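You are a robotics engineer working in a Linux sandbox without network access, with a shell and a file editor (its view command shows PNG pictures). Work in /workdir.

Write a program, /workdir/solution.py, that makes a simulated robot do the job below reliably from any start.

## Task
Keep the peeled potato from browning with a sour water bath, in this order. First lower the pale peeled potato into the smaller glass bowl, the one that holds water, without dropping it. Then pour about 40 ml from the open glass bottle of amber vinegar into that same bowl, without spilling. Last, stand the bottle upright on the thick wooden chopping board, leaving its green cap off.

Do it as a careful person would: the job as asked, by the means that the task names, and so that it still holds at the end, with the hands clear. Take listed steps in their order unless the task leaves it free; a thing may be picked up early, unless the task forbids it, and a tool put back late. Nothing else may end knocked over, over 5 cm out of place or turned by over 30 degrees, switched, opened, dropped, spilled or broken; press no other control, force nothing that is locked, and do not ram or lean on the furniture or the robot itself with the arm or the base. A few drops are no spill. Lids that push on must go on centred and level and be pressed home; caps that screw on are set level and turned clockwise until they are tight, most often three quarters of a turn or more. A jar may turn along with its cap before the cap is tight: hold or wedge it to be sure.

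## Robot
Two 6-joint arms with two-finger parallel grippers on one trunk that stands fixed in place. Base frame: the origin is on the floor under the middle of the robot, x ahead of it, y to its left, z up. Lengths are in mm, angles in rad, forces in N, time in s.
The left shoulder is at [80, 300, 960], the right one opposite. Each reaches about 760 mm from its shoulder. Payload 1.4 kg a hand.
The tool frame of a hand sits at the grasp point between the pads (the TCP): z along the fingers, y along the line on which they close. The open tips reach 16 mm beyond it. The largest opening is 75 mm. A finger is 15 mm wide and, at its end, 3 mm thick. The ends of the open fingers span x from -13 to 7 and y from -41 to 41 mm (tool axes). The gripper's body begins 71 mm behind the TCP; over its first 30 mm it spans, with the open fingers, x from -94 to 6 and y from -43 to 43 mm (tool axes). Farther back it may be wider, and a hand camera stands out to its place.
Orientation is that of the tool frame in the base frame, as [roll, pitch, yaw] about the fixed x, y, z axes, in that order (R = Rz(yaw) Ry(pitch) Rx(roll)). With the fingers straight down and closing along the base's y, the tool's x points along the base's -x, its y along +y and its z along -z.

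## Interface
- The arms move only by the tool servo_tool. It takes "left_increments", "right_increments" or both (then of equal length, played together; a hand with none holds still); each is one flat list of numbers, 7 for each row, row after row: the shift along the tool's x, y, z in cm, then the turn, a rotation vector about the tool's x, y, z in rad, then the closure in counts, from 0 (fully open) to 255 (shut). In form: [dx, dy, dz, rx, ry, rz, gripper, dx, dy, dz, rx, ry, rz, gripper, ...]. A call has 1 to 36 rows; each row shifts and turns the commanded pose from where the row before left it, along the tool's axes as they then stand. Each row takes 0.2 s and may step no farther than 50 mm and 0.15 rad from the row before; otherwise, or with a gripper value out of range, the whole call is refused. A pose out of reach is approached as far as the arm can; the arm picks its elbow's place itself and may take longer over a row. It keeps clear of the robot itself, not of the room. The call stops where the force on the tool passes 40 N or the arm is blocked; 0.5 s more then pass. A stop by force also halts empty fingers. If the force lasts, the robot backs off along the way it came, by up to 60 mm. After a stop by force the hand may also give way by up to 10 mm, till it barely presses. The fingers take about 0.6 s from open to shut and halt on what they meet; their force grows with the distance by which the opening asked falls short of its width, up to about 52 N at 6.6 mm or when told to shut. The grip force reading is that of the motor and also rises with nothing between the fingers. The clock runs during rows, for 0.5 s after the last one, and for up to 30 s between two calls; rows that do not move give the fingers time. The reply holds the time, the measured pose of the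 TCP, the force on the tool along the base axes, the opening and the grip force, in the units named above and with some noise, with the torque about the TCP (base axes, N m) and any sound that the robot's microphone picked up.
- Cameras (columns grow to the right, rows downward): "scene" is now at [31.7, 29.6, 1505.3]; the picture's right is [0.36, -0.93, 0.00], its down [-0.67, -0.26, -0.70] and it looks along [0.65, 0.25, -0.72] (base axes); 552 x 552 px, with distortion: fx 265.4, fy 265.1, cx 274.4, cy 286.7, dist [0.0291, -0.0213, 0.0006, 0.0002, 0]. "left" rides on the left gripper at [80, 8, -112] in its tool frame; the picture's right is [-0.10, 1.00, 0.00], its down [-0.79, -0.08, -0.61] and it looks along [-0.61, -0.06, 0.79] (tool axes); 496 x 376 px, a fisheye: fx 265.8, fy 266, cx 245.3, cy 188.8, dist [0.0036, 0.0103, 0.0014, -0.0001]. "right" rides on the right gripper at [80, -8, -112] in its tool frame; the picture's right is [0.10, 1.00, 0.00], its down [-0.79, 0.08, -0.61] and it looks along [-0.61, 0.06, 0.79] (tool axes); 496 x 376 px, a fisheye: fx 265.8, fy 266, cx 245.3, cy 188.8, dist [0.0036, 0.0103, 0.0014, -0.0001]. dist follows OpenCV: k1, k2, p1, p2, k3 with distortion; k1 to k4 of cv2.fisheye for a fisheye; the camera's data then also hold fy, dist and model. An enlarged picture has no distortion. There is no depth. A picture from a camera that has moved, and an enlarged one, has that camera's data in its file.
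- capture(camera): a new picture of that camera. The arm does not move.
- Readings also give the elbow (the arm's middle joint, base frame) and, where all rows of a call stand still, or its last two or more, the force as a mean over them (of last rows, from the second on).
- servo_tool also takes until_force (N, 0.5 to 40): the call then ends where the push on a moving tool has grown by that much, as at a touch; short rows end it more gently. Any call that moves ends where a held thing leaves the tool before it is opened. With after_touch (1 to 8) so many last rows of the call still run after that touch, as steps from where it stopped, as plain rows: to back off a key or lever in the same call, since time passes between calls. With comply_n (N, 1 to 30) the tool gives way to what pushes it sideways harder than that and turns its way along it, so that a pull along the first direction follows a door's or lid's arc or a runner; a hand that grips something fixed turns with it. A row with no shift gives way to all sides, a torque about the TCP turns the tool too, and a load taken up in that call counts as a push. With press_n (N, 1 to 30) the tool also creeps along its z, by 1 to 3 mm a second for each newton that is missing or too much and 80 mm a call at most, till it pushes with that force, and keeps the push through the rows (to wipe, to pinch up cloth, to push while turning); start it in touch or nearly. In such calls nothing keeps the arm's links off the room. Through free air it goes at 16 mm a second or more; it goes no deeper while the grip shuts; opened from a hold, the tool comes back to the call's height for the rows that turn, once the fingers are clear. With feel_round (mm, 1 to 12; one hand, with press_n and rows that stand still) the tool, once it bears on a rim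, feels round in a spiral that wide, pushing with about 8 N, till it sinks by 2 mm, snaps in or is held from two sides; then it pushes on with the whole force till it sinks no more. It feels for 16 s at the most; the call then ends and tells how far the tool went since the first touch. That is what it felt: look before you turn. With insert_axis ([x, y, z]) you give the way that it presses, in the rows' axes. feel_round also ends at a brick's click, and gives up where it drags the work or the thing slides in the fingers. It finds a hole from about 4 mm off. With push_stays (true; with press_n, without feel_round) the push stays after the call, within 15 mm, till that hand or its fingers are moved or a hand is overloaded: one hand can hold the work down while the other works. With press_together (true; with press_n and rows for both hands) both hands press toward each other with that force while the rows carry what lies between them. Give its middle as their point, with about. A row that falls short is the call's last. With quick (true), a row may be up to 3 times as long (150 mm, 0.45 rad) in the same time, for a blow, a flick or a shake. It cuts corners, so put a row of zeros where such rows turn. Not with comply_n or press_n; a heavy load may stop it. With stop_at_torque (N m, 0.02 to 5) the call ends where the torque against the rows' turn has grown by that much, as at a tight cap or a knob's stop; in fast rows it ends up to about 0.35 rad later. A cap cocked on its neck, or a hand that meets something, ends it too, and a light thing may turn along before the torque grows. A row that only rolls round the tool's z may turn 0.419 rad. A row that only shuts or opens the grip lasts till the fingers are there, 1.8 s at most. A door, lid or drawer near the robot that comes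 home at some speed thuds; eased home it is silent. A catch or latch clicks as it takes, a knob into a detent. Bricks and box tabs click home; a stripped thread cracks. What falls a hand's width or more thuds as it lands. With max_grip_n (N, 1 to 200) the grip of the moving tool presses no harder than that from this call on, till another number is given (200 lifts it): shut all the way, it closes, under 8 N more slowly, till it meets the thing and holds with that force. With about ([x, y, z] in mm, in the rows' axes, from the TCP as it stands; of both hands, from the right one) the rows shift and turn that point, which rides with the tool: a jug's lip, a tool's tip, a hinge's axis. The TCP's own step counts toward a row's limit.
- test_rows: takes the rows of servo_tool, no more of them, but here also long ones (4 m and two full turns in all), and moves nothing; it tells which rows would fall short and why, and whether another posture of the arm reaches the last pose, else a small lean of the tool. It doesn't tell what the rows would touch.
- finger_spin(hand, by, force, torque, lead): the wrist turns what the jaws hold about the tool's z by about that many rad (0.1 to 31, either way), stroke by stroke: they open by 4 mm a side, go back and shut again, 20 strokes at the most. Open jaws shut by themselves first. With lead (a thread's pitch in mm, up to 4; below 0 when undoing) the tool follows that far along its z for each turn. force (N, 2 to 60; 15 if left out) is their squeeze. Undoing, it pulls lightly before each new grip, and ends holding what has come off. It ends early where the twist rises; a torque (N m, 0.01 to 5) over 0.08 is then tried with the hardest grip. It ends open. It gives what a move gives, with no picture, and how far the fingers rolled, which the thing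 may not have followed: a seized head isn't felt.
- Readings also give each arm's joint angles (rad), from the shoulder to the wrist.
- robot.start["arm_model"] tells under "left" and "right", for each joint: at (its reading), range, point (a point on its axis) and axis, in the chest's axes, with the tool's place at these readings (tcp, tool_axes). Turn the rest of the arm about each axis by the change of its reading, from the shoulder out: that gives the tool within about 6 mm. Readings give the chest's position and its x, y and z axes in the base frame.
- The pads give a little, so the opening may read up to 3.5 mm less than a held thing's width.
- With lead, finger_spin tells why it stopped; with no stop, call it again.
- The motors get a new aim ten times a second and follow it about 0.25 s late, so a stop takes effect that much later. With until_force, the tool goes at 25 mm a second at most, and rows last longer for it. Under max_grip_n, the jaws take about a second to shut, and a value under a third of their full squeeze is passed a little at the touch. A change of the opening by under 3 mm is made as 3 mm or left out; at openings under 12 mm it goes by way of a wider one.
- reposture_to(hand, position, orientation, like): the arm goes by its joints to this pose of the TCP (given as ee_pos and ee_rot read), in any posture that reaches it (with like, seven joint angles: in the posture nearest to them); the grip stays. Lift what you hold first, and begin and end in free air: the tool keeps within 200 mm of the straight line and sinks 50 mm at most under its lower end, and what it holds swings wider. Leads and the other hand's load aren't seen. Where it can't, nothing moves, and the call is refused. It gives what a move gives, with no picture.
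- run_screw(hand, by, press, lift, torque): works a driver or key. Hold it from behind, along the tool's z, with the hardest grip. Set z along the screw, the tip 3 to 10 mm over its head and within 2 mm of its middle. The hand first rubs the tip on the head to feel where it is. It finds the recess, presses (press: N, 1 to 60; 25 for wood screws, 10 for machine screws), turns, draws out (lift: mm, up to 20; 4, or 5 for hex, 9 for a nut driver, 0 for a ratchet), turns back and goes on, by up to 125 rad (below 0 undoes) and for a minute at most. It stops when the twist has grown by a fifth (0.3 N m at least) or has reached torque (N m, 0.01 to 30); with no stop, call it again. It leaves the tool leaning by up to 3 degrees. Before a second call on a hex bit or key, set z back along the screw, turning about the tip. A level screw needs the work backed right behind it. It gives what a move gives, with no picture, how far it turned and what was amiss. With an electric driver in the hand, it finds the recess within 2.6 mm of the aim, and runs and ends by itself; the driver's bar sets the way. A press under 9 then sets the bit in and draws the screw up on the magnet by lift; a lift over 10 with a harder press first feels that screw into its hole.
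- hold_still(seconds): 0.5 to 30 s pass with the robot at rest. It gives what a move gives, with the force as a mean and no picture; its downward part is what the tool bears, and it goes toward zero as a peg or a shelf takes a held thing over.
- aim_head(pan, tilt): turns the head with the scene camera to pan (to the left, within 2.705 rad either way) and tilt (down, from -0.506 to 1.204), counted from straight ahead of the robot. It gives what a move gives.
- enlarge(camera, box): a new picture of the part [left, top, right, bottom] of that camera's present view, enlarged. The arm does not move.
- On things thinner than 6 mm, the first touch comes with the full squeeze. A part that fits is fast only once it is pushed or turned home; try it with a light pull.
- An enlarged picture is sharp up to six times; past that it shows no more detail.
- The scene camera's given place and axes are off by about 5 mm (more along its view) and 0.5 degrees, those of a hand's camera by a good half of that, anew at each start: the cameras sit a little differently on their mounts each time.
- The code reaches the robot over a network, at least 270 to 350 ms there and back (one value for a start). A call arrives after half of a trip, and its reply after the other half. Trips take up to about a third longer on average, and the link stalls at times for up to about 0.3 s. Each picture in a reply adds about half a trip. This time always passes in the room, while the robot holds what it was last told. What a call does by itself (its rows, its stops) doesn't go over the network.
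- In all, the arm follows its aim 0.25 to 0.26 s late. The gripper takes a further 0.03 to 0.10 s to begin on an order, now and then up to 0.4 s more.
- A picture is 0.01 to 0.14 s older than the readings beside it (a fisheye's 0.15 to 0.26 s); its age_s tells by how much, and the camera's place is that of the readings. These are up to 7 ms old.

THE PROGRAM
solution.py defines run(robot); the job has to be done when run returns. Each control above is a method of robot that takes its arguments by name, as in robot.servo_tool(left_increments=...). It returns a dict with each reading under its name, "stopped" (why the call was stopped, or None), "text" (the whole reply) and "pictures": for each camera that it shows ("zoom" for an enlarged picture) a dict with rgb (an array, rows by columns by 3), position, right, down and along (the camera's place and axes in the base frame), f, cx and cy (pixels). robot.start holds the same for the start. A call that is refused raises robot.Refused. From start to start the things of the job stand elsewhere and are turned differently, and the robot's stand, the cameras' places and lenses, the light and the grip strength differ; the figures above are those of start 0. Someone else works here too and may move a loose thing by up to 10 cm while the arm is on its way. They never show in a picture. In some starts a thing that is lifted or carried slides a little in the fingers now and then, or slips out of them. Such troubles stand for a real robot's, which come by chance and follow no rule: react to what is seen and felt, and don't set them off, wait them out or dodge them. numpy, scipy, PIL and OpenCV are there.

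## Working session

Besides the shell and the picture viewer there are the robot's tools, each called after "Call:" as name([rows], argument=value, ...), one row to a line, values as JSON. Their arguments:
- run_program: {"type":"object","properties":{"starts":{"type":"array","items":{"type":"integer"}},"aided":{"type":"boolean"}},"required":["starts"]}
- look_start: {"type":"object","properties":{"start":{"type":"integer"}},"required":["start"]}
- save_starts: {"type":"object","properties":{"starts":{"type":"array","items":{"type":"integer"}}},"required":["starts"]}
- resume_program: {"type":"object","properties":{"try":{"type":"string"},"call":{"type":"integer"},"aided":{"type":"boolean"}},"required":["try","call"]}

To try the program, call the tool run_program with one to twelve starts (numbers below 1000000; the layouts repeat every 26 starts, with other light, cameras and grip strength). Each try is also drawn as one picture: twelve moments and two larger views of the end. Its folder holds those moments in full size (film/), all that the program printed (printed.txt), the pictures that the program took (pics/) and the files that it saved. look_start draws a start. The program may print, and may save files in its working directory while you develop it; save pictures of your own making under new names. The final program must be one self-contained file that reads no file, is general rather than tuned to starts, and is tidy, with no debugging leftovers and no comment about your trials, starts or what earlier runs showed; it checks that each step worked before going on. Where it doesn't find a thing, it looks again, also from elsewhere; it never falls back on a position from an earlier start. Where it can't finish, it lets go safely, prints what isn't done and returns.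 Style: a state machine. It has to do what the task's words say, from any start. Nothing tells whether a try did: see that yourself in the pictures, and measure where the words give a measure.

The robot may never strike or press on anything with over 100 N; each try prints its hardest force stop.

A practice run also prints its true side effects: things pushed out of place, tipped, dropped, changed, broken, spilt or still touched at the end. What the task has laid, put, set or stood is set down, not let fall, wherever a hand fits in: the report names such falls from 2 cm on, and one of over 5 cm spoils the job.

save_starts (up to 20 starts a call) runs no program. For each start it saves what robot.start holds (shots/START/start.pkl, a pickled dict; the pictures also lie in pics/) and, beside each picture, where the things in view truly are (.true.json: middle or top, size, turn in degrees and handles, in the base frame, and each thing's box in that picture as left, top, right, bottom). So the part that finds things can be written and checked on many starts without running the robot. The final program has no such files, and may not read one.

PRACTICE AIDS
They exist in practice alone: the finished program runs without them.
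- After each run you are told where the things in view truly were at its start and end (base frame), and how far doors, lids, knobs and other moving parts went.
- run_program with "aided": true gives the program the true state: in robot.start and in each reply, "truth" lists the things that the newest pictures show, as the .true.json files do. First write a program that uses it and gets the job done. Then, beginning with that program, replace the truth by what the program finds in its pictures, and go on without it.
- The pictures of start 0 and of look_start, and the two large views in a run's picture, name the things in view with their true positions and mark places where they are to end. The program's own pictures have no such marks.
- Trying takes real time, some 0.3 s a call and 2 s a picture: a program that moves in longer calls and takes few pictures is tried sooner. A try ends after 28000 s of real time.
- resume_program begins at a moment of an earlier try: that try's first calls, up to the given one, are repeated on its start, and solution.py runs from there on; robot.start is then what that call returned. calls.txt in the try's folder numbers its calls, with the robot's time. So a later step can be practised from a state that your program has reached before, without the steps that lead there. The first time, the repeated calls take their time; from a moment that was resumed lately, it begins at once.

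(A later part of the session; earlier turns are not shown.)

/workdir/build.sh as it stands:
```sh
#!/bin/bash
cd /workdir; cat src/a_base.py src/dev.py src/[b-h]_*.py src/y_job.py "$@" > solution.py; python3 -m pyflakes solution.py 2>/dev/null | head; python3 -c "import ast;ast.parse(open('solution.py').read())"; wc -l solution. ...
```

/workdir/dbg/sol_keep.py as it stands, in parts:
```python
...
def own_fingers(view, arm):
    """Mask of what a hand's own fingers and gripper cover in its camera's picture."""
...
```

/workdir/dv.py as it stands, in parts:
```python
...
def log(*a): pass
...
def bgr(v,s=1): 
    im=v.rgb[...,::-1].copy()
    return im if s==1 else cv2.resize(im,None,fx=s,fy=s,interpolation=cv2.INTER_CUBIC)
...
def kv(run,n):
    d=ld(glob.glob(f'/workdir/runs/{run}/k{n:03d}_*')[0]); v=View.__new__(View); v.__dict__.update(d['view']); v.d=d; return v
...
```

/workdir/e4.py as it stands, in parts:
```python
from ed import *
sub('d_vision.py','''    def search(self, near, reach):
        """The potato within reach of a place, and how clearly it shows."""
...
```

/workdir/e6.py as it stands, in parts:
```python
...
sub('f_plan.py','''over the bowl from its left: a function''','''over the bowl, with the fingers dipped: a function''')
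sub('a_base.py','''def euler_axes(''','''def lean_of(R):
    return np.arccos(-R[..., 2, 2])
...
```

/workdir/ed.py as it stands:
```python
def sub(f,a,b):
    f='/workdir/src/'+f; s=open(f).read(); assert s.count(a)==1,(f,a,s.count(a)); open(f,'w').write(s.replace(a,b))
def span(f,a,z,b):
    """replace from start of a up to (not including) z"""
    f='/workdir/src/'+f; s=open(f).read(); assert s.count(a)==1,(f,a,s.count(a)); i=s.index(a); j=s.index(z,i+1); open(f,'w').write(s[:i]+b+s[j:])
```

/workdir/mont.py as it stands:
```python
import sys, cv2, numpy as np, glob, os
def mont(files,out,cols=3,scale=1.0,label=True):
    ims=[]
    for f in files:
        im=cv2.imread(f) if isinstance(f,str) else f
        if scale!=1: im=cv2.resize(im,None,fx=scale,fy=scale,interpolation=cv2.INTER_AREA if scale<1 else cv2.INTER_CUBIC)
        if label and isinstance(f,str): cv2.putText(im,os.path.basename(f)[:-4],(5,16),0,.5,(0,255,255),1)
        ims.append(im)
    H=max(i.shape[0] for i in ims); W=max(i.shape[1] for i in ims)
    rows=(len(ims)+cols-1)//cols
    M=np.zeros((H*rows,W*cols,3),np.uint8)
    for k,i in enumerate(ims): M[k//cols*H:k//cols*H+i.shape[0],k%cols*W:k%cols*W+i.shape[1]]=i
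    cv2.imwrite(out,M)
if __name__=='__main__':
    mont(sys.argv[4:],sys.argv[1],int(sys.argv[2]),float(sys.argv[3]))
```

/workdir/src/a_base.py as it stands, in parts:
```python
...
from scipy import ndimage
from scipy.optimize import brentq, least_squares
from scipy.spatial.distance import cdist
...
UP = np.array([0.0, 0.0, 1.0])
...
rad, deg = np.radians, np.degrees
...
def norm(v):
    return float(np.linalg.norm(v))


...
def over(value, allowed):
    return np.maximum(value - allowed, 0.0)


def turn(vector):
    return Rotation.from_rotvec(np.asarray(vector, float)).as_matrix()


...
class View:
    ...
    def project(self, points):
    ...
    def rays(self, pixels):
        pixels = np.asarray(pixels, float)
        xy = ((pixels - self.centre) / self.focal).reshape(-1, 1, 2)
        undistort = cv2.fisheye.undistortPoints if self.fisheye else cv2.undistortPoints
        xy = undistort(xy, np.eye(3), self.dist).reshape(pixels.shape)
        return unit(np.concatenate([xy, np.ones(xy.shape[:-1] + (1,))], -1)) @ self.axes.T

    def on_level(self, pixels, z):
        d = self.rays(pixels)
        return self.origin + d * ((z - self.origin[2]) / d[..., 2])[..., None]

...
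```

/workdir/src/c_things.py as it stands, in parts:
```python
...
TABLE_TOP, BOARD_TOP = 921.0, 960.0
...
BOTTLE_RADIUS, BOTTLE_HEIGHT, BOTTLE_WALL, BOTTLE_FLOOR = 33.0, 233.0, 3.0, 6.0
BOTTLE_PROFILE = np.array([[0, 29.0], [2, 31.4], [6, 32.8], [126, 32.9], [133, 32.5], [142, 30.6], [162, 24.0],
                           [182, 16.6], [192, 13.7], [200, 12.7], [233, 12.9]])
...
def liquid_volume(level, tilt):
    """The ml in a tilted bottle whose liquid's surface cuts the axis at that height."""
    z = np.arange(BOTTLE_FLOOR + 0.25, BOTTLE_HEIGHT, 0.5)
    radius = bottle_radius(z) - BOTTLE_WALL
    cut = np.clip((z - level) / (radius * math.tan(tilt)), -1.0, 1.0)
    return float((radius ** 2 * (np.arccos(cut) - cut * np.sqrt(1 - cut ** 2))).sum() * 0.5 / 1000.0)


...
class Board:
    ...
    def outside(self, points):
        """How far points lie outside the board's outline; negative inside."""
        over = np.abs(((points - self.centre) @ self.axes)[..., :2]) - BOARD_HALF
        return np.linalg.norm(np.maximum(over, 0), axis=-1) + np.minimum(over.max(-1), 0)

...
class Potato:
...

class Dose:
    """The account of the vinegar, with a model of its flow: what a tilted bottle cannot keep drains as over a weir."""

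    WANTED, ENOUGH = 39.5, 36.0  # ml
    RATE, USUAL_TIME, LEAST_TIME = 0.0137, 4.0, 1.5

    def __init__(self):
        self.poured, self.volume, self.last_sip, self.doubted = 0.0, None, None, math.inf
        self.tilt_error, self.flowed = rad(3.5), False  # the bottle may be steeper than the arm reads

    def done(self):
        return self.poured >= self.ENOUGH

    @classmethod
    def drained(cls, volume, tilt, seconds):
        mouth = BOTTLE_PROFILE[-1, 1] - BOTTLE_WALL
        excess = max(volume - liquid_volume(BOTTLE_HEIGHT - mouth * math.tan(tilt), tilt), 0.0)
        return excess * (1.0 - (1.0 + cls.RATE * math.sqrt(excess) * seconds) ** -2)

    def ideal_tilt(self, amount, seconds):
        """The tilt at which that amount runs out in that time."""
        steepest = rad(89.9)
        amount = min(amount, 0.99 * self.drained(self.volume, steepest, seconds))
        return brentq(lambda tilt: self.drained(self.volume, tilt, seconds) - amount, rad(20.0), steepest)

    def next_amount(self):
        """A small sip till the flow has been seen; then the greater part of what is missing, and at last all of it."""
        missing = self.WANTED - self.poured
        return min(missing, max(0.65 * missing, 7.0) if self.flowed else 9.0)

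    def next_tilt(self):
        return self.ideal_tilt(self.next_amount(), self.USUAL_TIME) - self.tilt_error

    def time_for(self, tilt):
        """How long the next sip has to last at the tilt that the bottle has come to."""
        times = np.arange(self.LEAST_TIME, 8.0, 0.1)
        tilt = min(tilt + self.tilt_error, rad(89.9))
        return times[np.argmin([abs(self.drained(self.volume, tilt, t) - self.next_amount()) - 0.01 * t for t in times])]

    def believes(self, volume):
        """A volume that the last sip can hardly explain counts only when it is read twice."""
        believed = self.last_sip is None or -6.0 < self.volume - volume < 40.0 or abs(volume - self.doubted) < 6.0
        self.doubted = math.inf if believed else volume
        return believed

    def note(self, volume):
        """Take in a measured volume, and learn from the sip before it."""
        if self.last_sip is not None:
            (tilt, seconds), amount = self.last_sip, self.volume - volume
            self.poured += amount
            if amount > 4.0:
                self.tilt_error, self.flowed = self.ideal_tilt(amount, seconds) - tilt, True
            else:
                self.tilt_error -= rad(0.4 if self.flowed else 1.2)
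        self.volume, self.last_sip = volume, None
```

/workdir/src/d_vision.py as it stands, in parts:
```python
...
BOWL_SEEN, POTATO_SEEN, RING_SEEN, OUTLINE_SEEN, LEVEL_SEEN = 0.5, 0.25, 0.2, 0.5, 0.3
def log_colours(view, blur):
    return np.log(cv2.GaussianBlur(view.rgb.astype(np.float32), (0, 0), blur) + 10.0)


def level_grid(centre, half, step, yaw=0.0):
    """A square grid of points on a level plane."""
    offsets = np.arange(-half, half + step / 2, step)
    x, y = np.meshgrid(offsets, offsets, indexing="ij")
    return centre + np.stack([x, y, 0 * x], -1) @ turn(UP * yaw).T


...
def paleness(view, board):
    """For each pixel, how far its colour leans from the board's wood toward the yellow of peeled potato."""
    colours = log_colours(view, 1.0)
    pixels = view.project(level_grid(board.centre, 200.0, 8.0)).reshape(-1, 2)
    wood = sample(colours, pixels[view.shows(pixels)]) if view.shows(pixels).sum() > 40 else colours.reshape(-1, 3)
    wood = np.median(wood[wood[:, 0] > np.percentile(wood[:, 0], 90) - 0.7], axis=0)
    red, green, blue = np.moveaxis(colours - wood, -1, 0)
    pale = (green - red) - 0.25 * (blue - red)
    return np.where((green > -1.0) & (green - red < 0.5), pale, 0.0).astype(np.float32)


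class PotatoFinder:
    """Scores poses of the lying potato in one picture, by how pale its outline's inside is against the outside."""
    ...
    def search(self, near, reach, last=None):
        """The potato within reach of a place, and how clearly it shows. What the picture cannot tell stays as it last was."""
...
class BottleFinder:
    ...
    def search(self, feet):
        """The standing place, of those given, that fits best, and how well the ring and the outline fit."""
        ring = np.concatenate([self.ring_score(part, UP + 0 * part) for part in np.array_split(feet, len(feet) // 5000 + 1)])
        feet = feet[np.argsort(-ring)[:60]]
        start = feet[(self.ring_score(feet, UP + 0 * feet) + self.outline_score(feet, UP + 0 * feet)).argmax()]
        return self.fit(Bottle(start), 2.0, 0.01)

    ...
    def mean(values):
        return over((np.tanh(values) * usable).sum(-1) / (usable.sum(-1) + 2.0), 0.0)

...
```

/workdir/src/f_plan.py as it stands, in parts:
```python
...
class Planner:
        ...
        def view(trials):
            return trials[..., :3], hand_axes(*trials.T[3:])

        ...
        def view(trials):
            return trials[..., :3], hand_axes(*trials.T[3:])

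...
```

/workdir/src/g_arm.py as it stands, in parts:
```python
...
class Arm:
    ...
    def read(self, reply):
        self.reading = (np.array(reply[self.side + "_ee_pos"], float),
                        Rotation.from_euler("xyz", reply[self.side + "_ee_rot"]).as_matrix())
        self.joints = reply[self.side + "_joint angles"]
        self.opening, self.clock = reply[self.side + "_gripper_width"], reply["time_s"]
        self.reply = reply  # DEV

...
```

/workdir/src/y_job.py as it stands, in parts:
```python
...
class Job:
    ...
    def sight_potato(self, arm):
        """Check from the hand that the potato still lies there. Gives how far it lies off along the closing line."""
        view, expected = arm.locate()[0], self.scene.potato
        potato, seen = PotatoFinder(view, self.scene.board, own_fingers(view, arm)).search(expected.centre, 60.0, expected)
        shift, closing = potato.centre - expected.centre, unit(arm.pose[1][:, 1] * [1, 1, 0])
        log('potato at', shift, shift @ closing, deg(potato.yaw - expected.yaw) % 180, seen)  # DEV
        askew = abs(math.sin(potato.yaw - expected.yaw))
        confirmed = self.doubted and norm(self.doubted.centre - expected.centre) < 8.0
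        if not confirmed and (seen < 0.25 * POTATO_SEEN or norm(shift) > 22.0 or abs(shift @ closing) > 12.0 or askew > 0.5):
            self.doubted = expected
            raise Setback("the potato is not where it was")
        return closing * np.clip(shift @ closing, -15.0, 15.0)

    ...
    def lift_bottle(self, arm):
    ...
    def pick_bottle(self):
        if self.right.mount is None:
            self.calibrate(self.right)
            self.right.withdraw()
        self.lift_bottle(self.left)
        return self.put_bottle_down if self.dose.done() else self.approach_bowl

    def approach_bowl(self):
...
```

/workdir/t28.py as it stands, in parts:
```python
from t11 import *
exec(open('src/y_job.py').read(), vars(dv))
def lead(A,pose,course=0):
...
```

```bash
cd /workdir && python3 - <<'E'
s=open('src/c_things.py').read(); i=s.index('class Dose:')
open('src/c_things.py','w').write(s[:i]+'''class Dose:
    """The account of the vinegar, with a model of its flow: what a tilted bottle cannot keep drains as over a weir."""

    WANTED, ENOUGH = 40.0, 36.5  # ml
    RATE, LEAST_TIME, USUAL_TIME, MOST_TIME = 0.0137, 2.4, 5.5, 9.0
    TILTS = rad(np.arange(50.0, 90.0, 0.05))

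    def __init__(self):
        mouth = BOTTLE_PROFILE[-1, 1] - BOTTLE_WALL
        self.kept = [liquid_volume(BOTTLE_HEIGHT - mouth * math.tan(tilt), tilt) for tilt in self.TILTS]
        self.poured, self.volume, self.last_sip, self.doubted = 0.0, None, None, math.inf
        self.new_grasp()

    def new_grasp(self):
        """Till it has been seen to flow, reckon with a bottle that is steeper than the arm reads."""
        self.sips, self.tilt_error = [], rad(4.0)

    def done(self):
        return self.poured >= self.ENOUGH

    def drained(self, volume, tilt, seconds):
        excess = over(volume, np.interp(tilt, self.TILTS, self.kept))
        return excess * (1.0 - (1.0 + self.RATE * np.sqrt(excess) * seconds) ** -2)

    def next_amount(self):
        """The greater part of what is missing, and at last all of it."""
        missing = self.WANTED - self.poured
        return min(missing, np.clip(0.6 * missing, 6.0, 20.0))

    def next_tilt(self):
        return self.TILTS[np.abs(self.drained(self.volume, self.TILTS, self.USUAL_TIME) - self.next_amount()).argmin()] - self.tilt_error

    def time_for(self, tilt):
        """How long the next sip has to last at the tilt that the bottle has come to."""
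        times = np.arange(self.LEAST_TIME, self.MOST_TIME, 0.1)
        return times[np.abs(self.drained(self.volume, tilt + self.tilt_error, times) - self.next_amount()).argmin()]

    def believes(self, volume):
        """A volume that the last sip can hardly explain counts only when it is read twice."""
        believed = self.last_sip is None or -6.0 < self.volume - volume < 40.0 or abs(volume - self.doubted) < 6.0
        self.doubted = math.inf if believed else volume
        return believed

    def note(self, volume):
        """Take in a measured volume, and find the greatest error of the tilt that explains the latest sips."""
        if self.last_sip is not None:
            self.poured += self.volume - volume
            self.sips.append((self.volume, *self.last_sip, self.volume - volume))
            errors = rad(np.arange(-9.0, 9.0, 0.05))
            misfit = sum(0.5 ** age * (self.drained(before, tilt + errors, seconds) - amount) ** 2
                         for age, (before, tilt, seconds, amount) in enumerate(reversed(self.sips)))
            self.tilt_error = errors[misfit < misfit.min() + 1.0].max()
        self.volume, self.last_sip = volume, None
''')
from ed import *
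sub('a_base.py','from scipy.optimize import brentq, least_squares','from scipy.optimize import least_squares')
sub('y_job.py','''        self.lift_bottle(self.left)
        return self.put''','''        self.lift_bottle(self.left)
        self.dose.new_grasp()
        return self.put''')
E
cat > t48.py <<'E'
from dv import *
rng=np.random.default_rng(0); res=[]
d0=Dose()
for k in range(1500):
    d=copy.deepcopy(d0); V=V0=357.; e=rng.normal(-0.5,1.3); d.note(V+rng.normal()*1.3); n=0
    while not d.done() and n<20:
        t=d.next_tilt()+rad(rng.normal(0.1,0.33)); s=d.time_for(t)
        s=d.LEAST_TIME if s-d.LEAST_TIME<1.0 else s
        V-=d.drained(V,t+rad(e+rng.normal()*0.22),s); d.last_sip=(t,s); n+=1
        d.note(V+rng.normal()*1.3)
    res.append((V0-V,n))
r=np.array(res); print(np.percentile(r[:,0],[0,1,10,50,90,99,100]),r[:,1].mean(),r[:,1].max())
E
python3 t48.py; ls runs/036_start112/k0[01]* | head -14 | xargs -n1 basename | tr '\n' ' '; python3 - <<'E'
from dv import *
ims=[]
for n in (2,6,7,8):
    v=kv('036_start112',n); ims.append(bgr(v))
    b=Board(590,278,0); ims.append(cv2.cvtColor(np.clip(paleness(v,b)/0.2*255,0,255).astype(np.uint8),cv2.COLOR_GRAY2BGR))
mont(ims[0::2]+ims[1::2],'dbg/m.png',4,0.8)
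E
```

```text
[31.7 33.8 36.  39.4 43.6 47.7 52.6] 6.261333333333333 11.0
k001_head.pkl k002_zoom.pkl k003_zoom.pkl k004_zoom.pkl k005_zoom.pkl k006_left.pkl k007_left.pkl k008_left.pkl k009_head.pkl k010_zoom.pkl k011_zoom.pkl k012_zoom.pkl k013_zoom.pkl k014_left.pkl 
```

View /workdir/dbg/m.png

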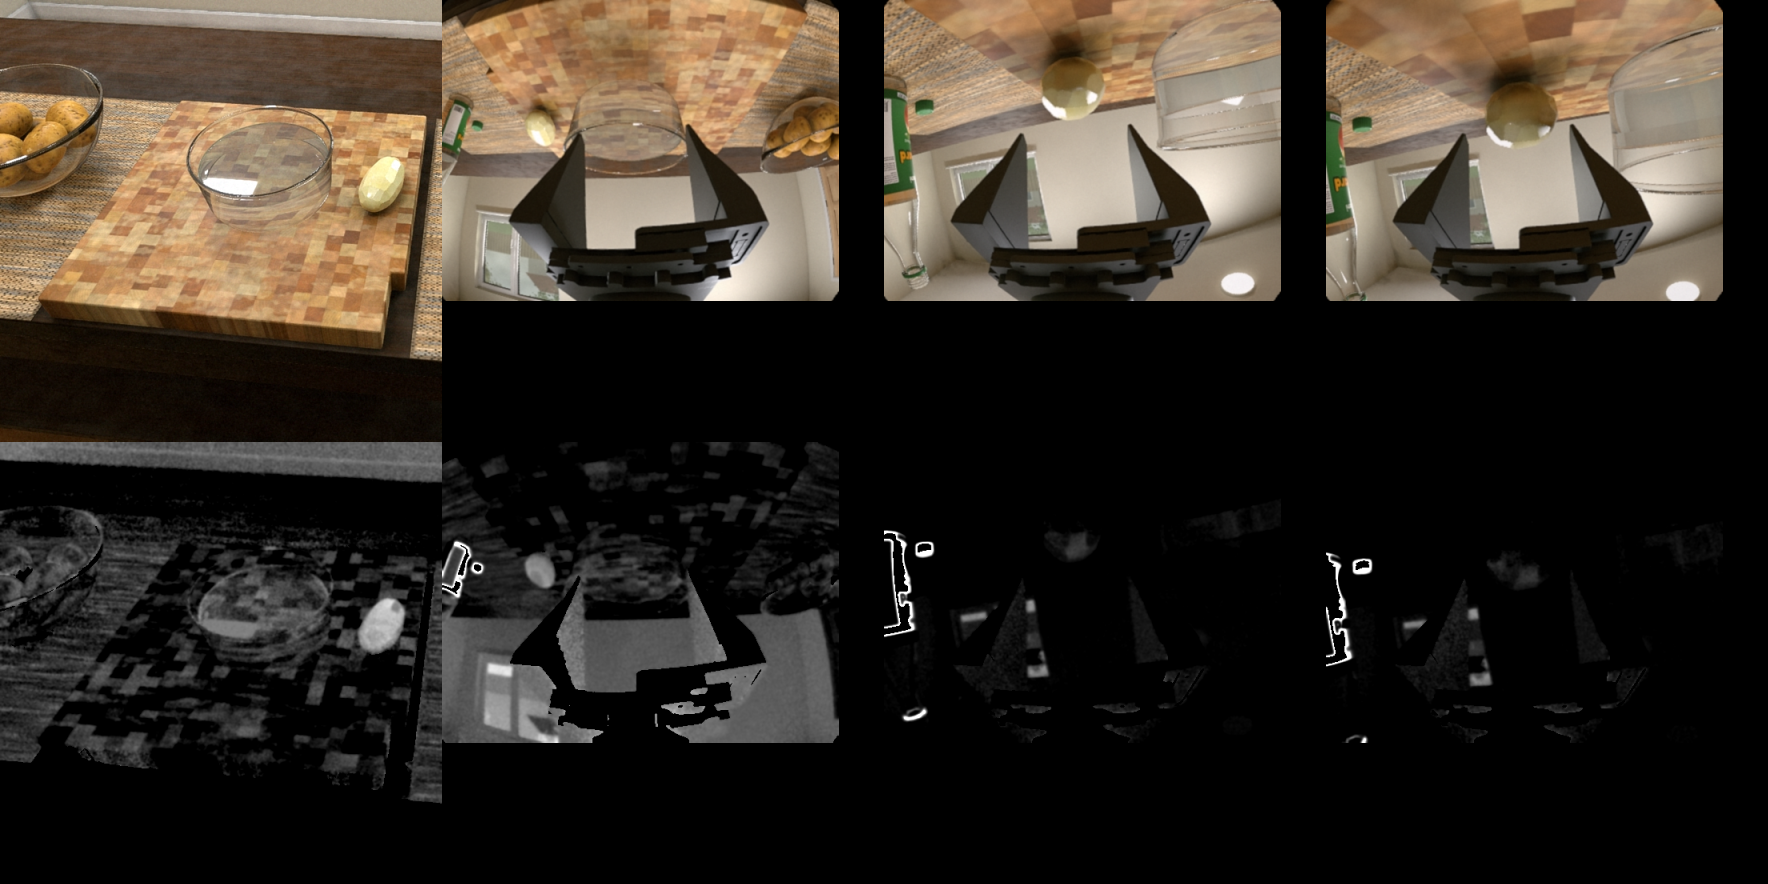

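```bash
cd /workdir && cat > t49.py <<'E'
from dv import *
import re, dv
old=paleness
def new(view, board):
    colours = log_colours(view, 1.0)
    pixels = np.stack(np.meshgrid(np.arange(4, view.width, 8), np.arange(4, view.height, 8)), -1)
    on_board = (view.rays(pixels)[..., 2] < -0.15) & (board.outside(view.on_level(pixels, BOARD_TOP)) < -10.0)
    wood = colours[4::8, 4::8][on_board] if on_board.sum() > 40 else colours.reshape(-1, 3)
    wood = np.median(wood[wood[:, 0] > np.percentile(wood[:, 0], 90) - 0.7], axis=0)
    red, green, blue = np.moveaxis(colours - wood, -1, 0)
    pale = (green - red) - 0.25 * (blue - red)
    return np.where((green > -1.0) & (green - red < 0.5), pale, 0.0).astype(np.float32)
class A: pass
for run in sorted(glob.glob('runs/029_*')+glob.glob('runs/031_*')+glob.glob('runs/036_*')):
    L=open(run+'/log.txt').read(); r=os.path.basename(run)
    b=[float(x) for x in re.search(r'^board \[([^\]]*)\]',L,re.M)[1].split()]; board=Board(*b)
    p=[float(x) for x in re.search(r'^potato \[([^\]]*)\]',L,re.M)[1].split()]
    exp=Potato([p[0],p[1],983.5],turn(UP*p[2])); s=r[4:]
    hands=[int(os.path.basename(f)[1:4]) for f in sorted(glob.glob(run+'/k*_left.pkl')+glob.glob(run+'/k*_right.pkl'))][1:3]
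    for n in [3]+hands:
        v=kv(r,n); a=A(); a.opening=75.; a.pose=v.d.get('pose')
        for f in (old,new):
            dv.__dict__['paleness']=f
            if n==3: pt,seen=PotatoFinder(v,board).search(board.centre,300.)
            else: pt,seen=PotatoFinder(v,board,own_fingers(v,a)).search(exp.centre,60.,exp)
            s+=' %s%.2f/%.0f'%('| ' if f is old else '',seen,norm(pt.centre-exp.centre))
    print(s)
E
python3 t49.py
```

```text
start29 | 0.73/0 0.72/1 | 0.60/4 0.61/5 | 0.59/6 0.54/7
start30 | 0.75/0 0.75/0 | 0.37/10 0.59/13 | 0.37/3 0.59/2
start35 | 0.77/0 0.78/0 | 0.44/8 0.46/8 | 0.22/1 0.49/1
start38 | 0.72/0 0.72/0 | 0.52/2 0.52/2 | 0.45/6 0.47/5
start45 | 0.75/0 0.75/0 | 0.26/5 0.35/5 | 0.21/4 0.28/4
start47 | 0.82/0 0.82/0 | 0.61/5 0.65/5 | 0.57/1 0.62/2
start42 | 0.78/0 0.80/0 | 0.21/6 0.53/8 | 0.16/2 0.54/2
start44 | 0.73/0 0.73/0 | 0.39/2 0.42/3 | 0.20/1 0.40/0
start55 | 0.73/0 0.73/0 | 0.60/2 0.58/2 | 0.58/3 0.58/3
start61 | 0.81/0 0.81/0 | 0.44/7 0.50/7 | 0.24/0 0.50/1
start64 | 0.73/0 0.73/0 | 0.48/3 0.48/3 | 0.39/4 0.38/4
start73 | 0.83/1 0.83/1 | 0.62/2 0.65/3 | 0.64/1 0.68/1
start105 | 0.77/0 0.77/0 | 0.21/18 0.44/18 | 0.16/0 0.45/3
start109 | 0.67/0 0.67/0 | 0.27/11 0.33/13 | 0.10/0 0.38/2
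start110 | 0.77/0 0.77/0 | 0.32/64 0.42/23 | 0.22/0 0.43/1
start112 | 0.69/0 0.69/0 | 0.06/1 0.25/4 | 0.05/0 0.29/2
start115 | 0.70/0 0.71/0 | 0.08/1 0.20/10 | 0.11/0 0.28/1
start117 | 0.82/0 0.82/0 | 0.59/2 0.61/2 | 0.57/1 0.64/1
```

```bash
cd /workdir && python3 - <<'E'
from ed import *
span('d_vision.py','    pixels = view.project(level_grid(board.centre, 200.0, 8.0))','    wood = np.median(','''    pixels = np.stack(np.meshgrid(np.arange(4, view.width, 8), np.arange(4, view.height, 8)), -1)
    on_board = (view.rays(pixels)[..., 2] < -0.15) & (board.outside(view.on_level(pixels, BOARD_TOP)) < -10.0)
    wood = colours[4::8, 4::8][on_board] if on_board.sum() > 40 else colours.reshape(-1, 3)
''')
sub('y_job.py','seen < 0.25 * POTATO_SEEN or norm(shift) > 22.0','seen < 0.4 * POTATO_SEEN or norm(shift) > 25.0')
E
./build.sh
```

```text
1814 solution.py
```

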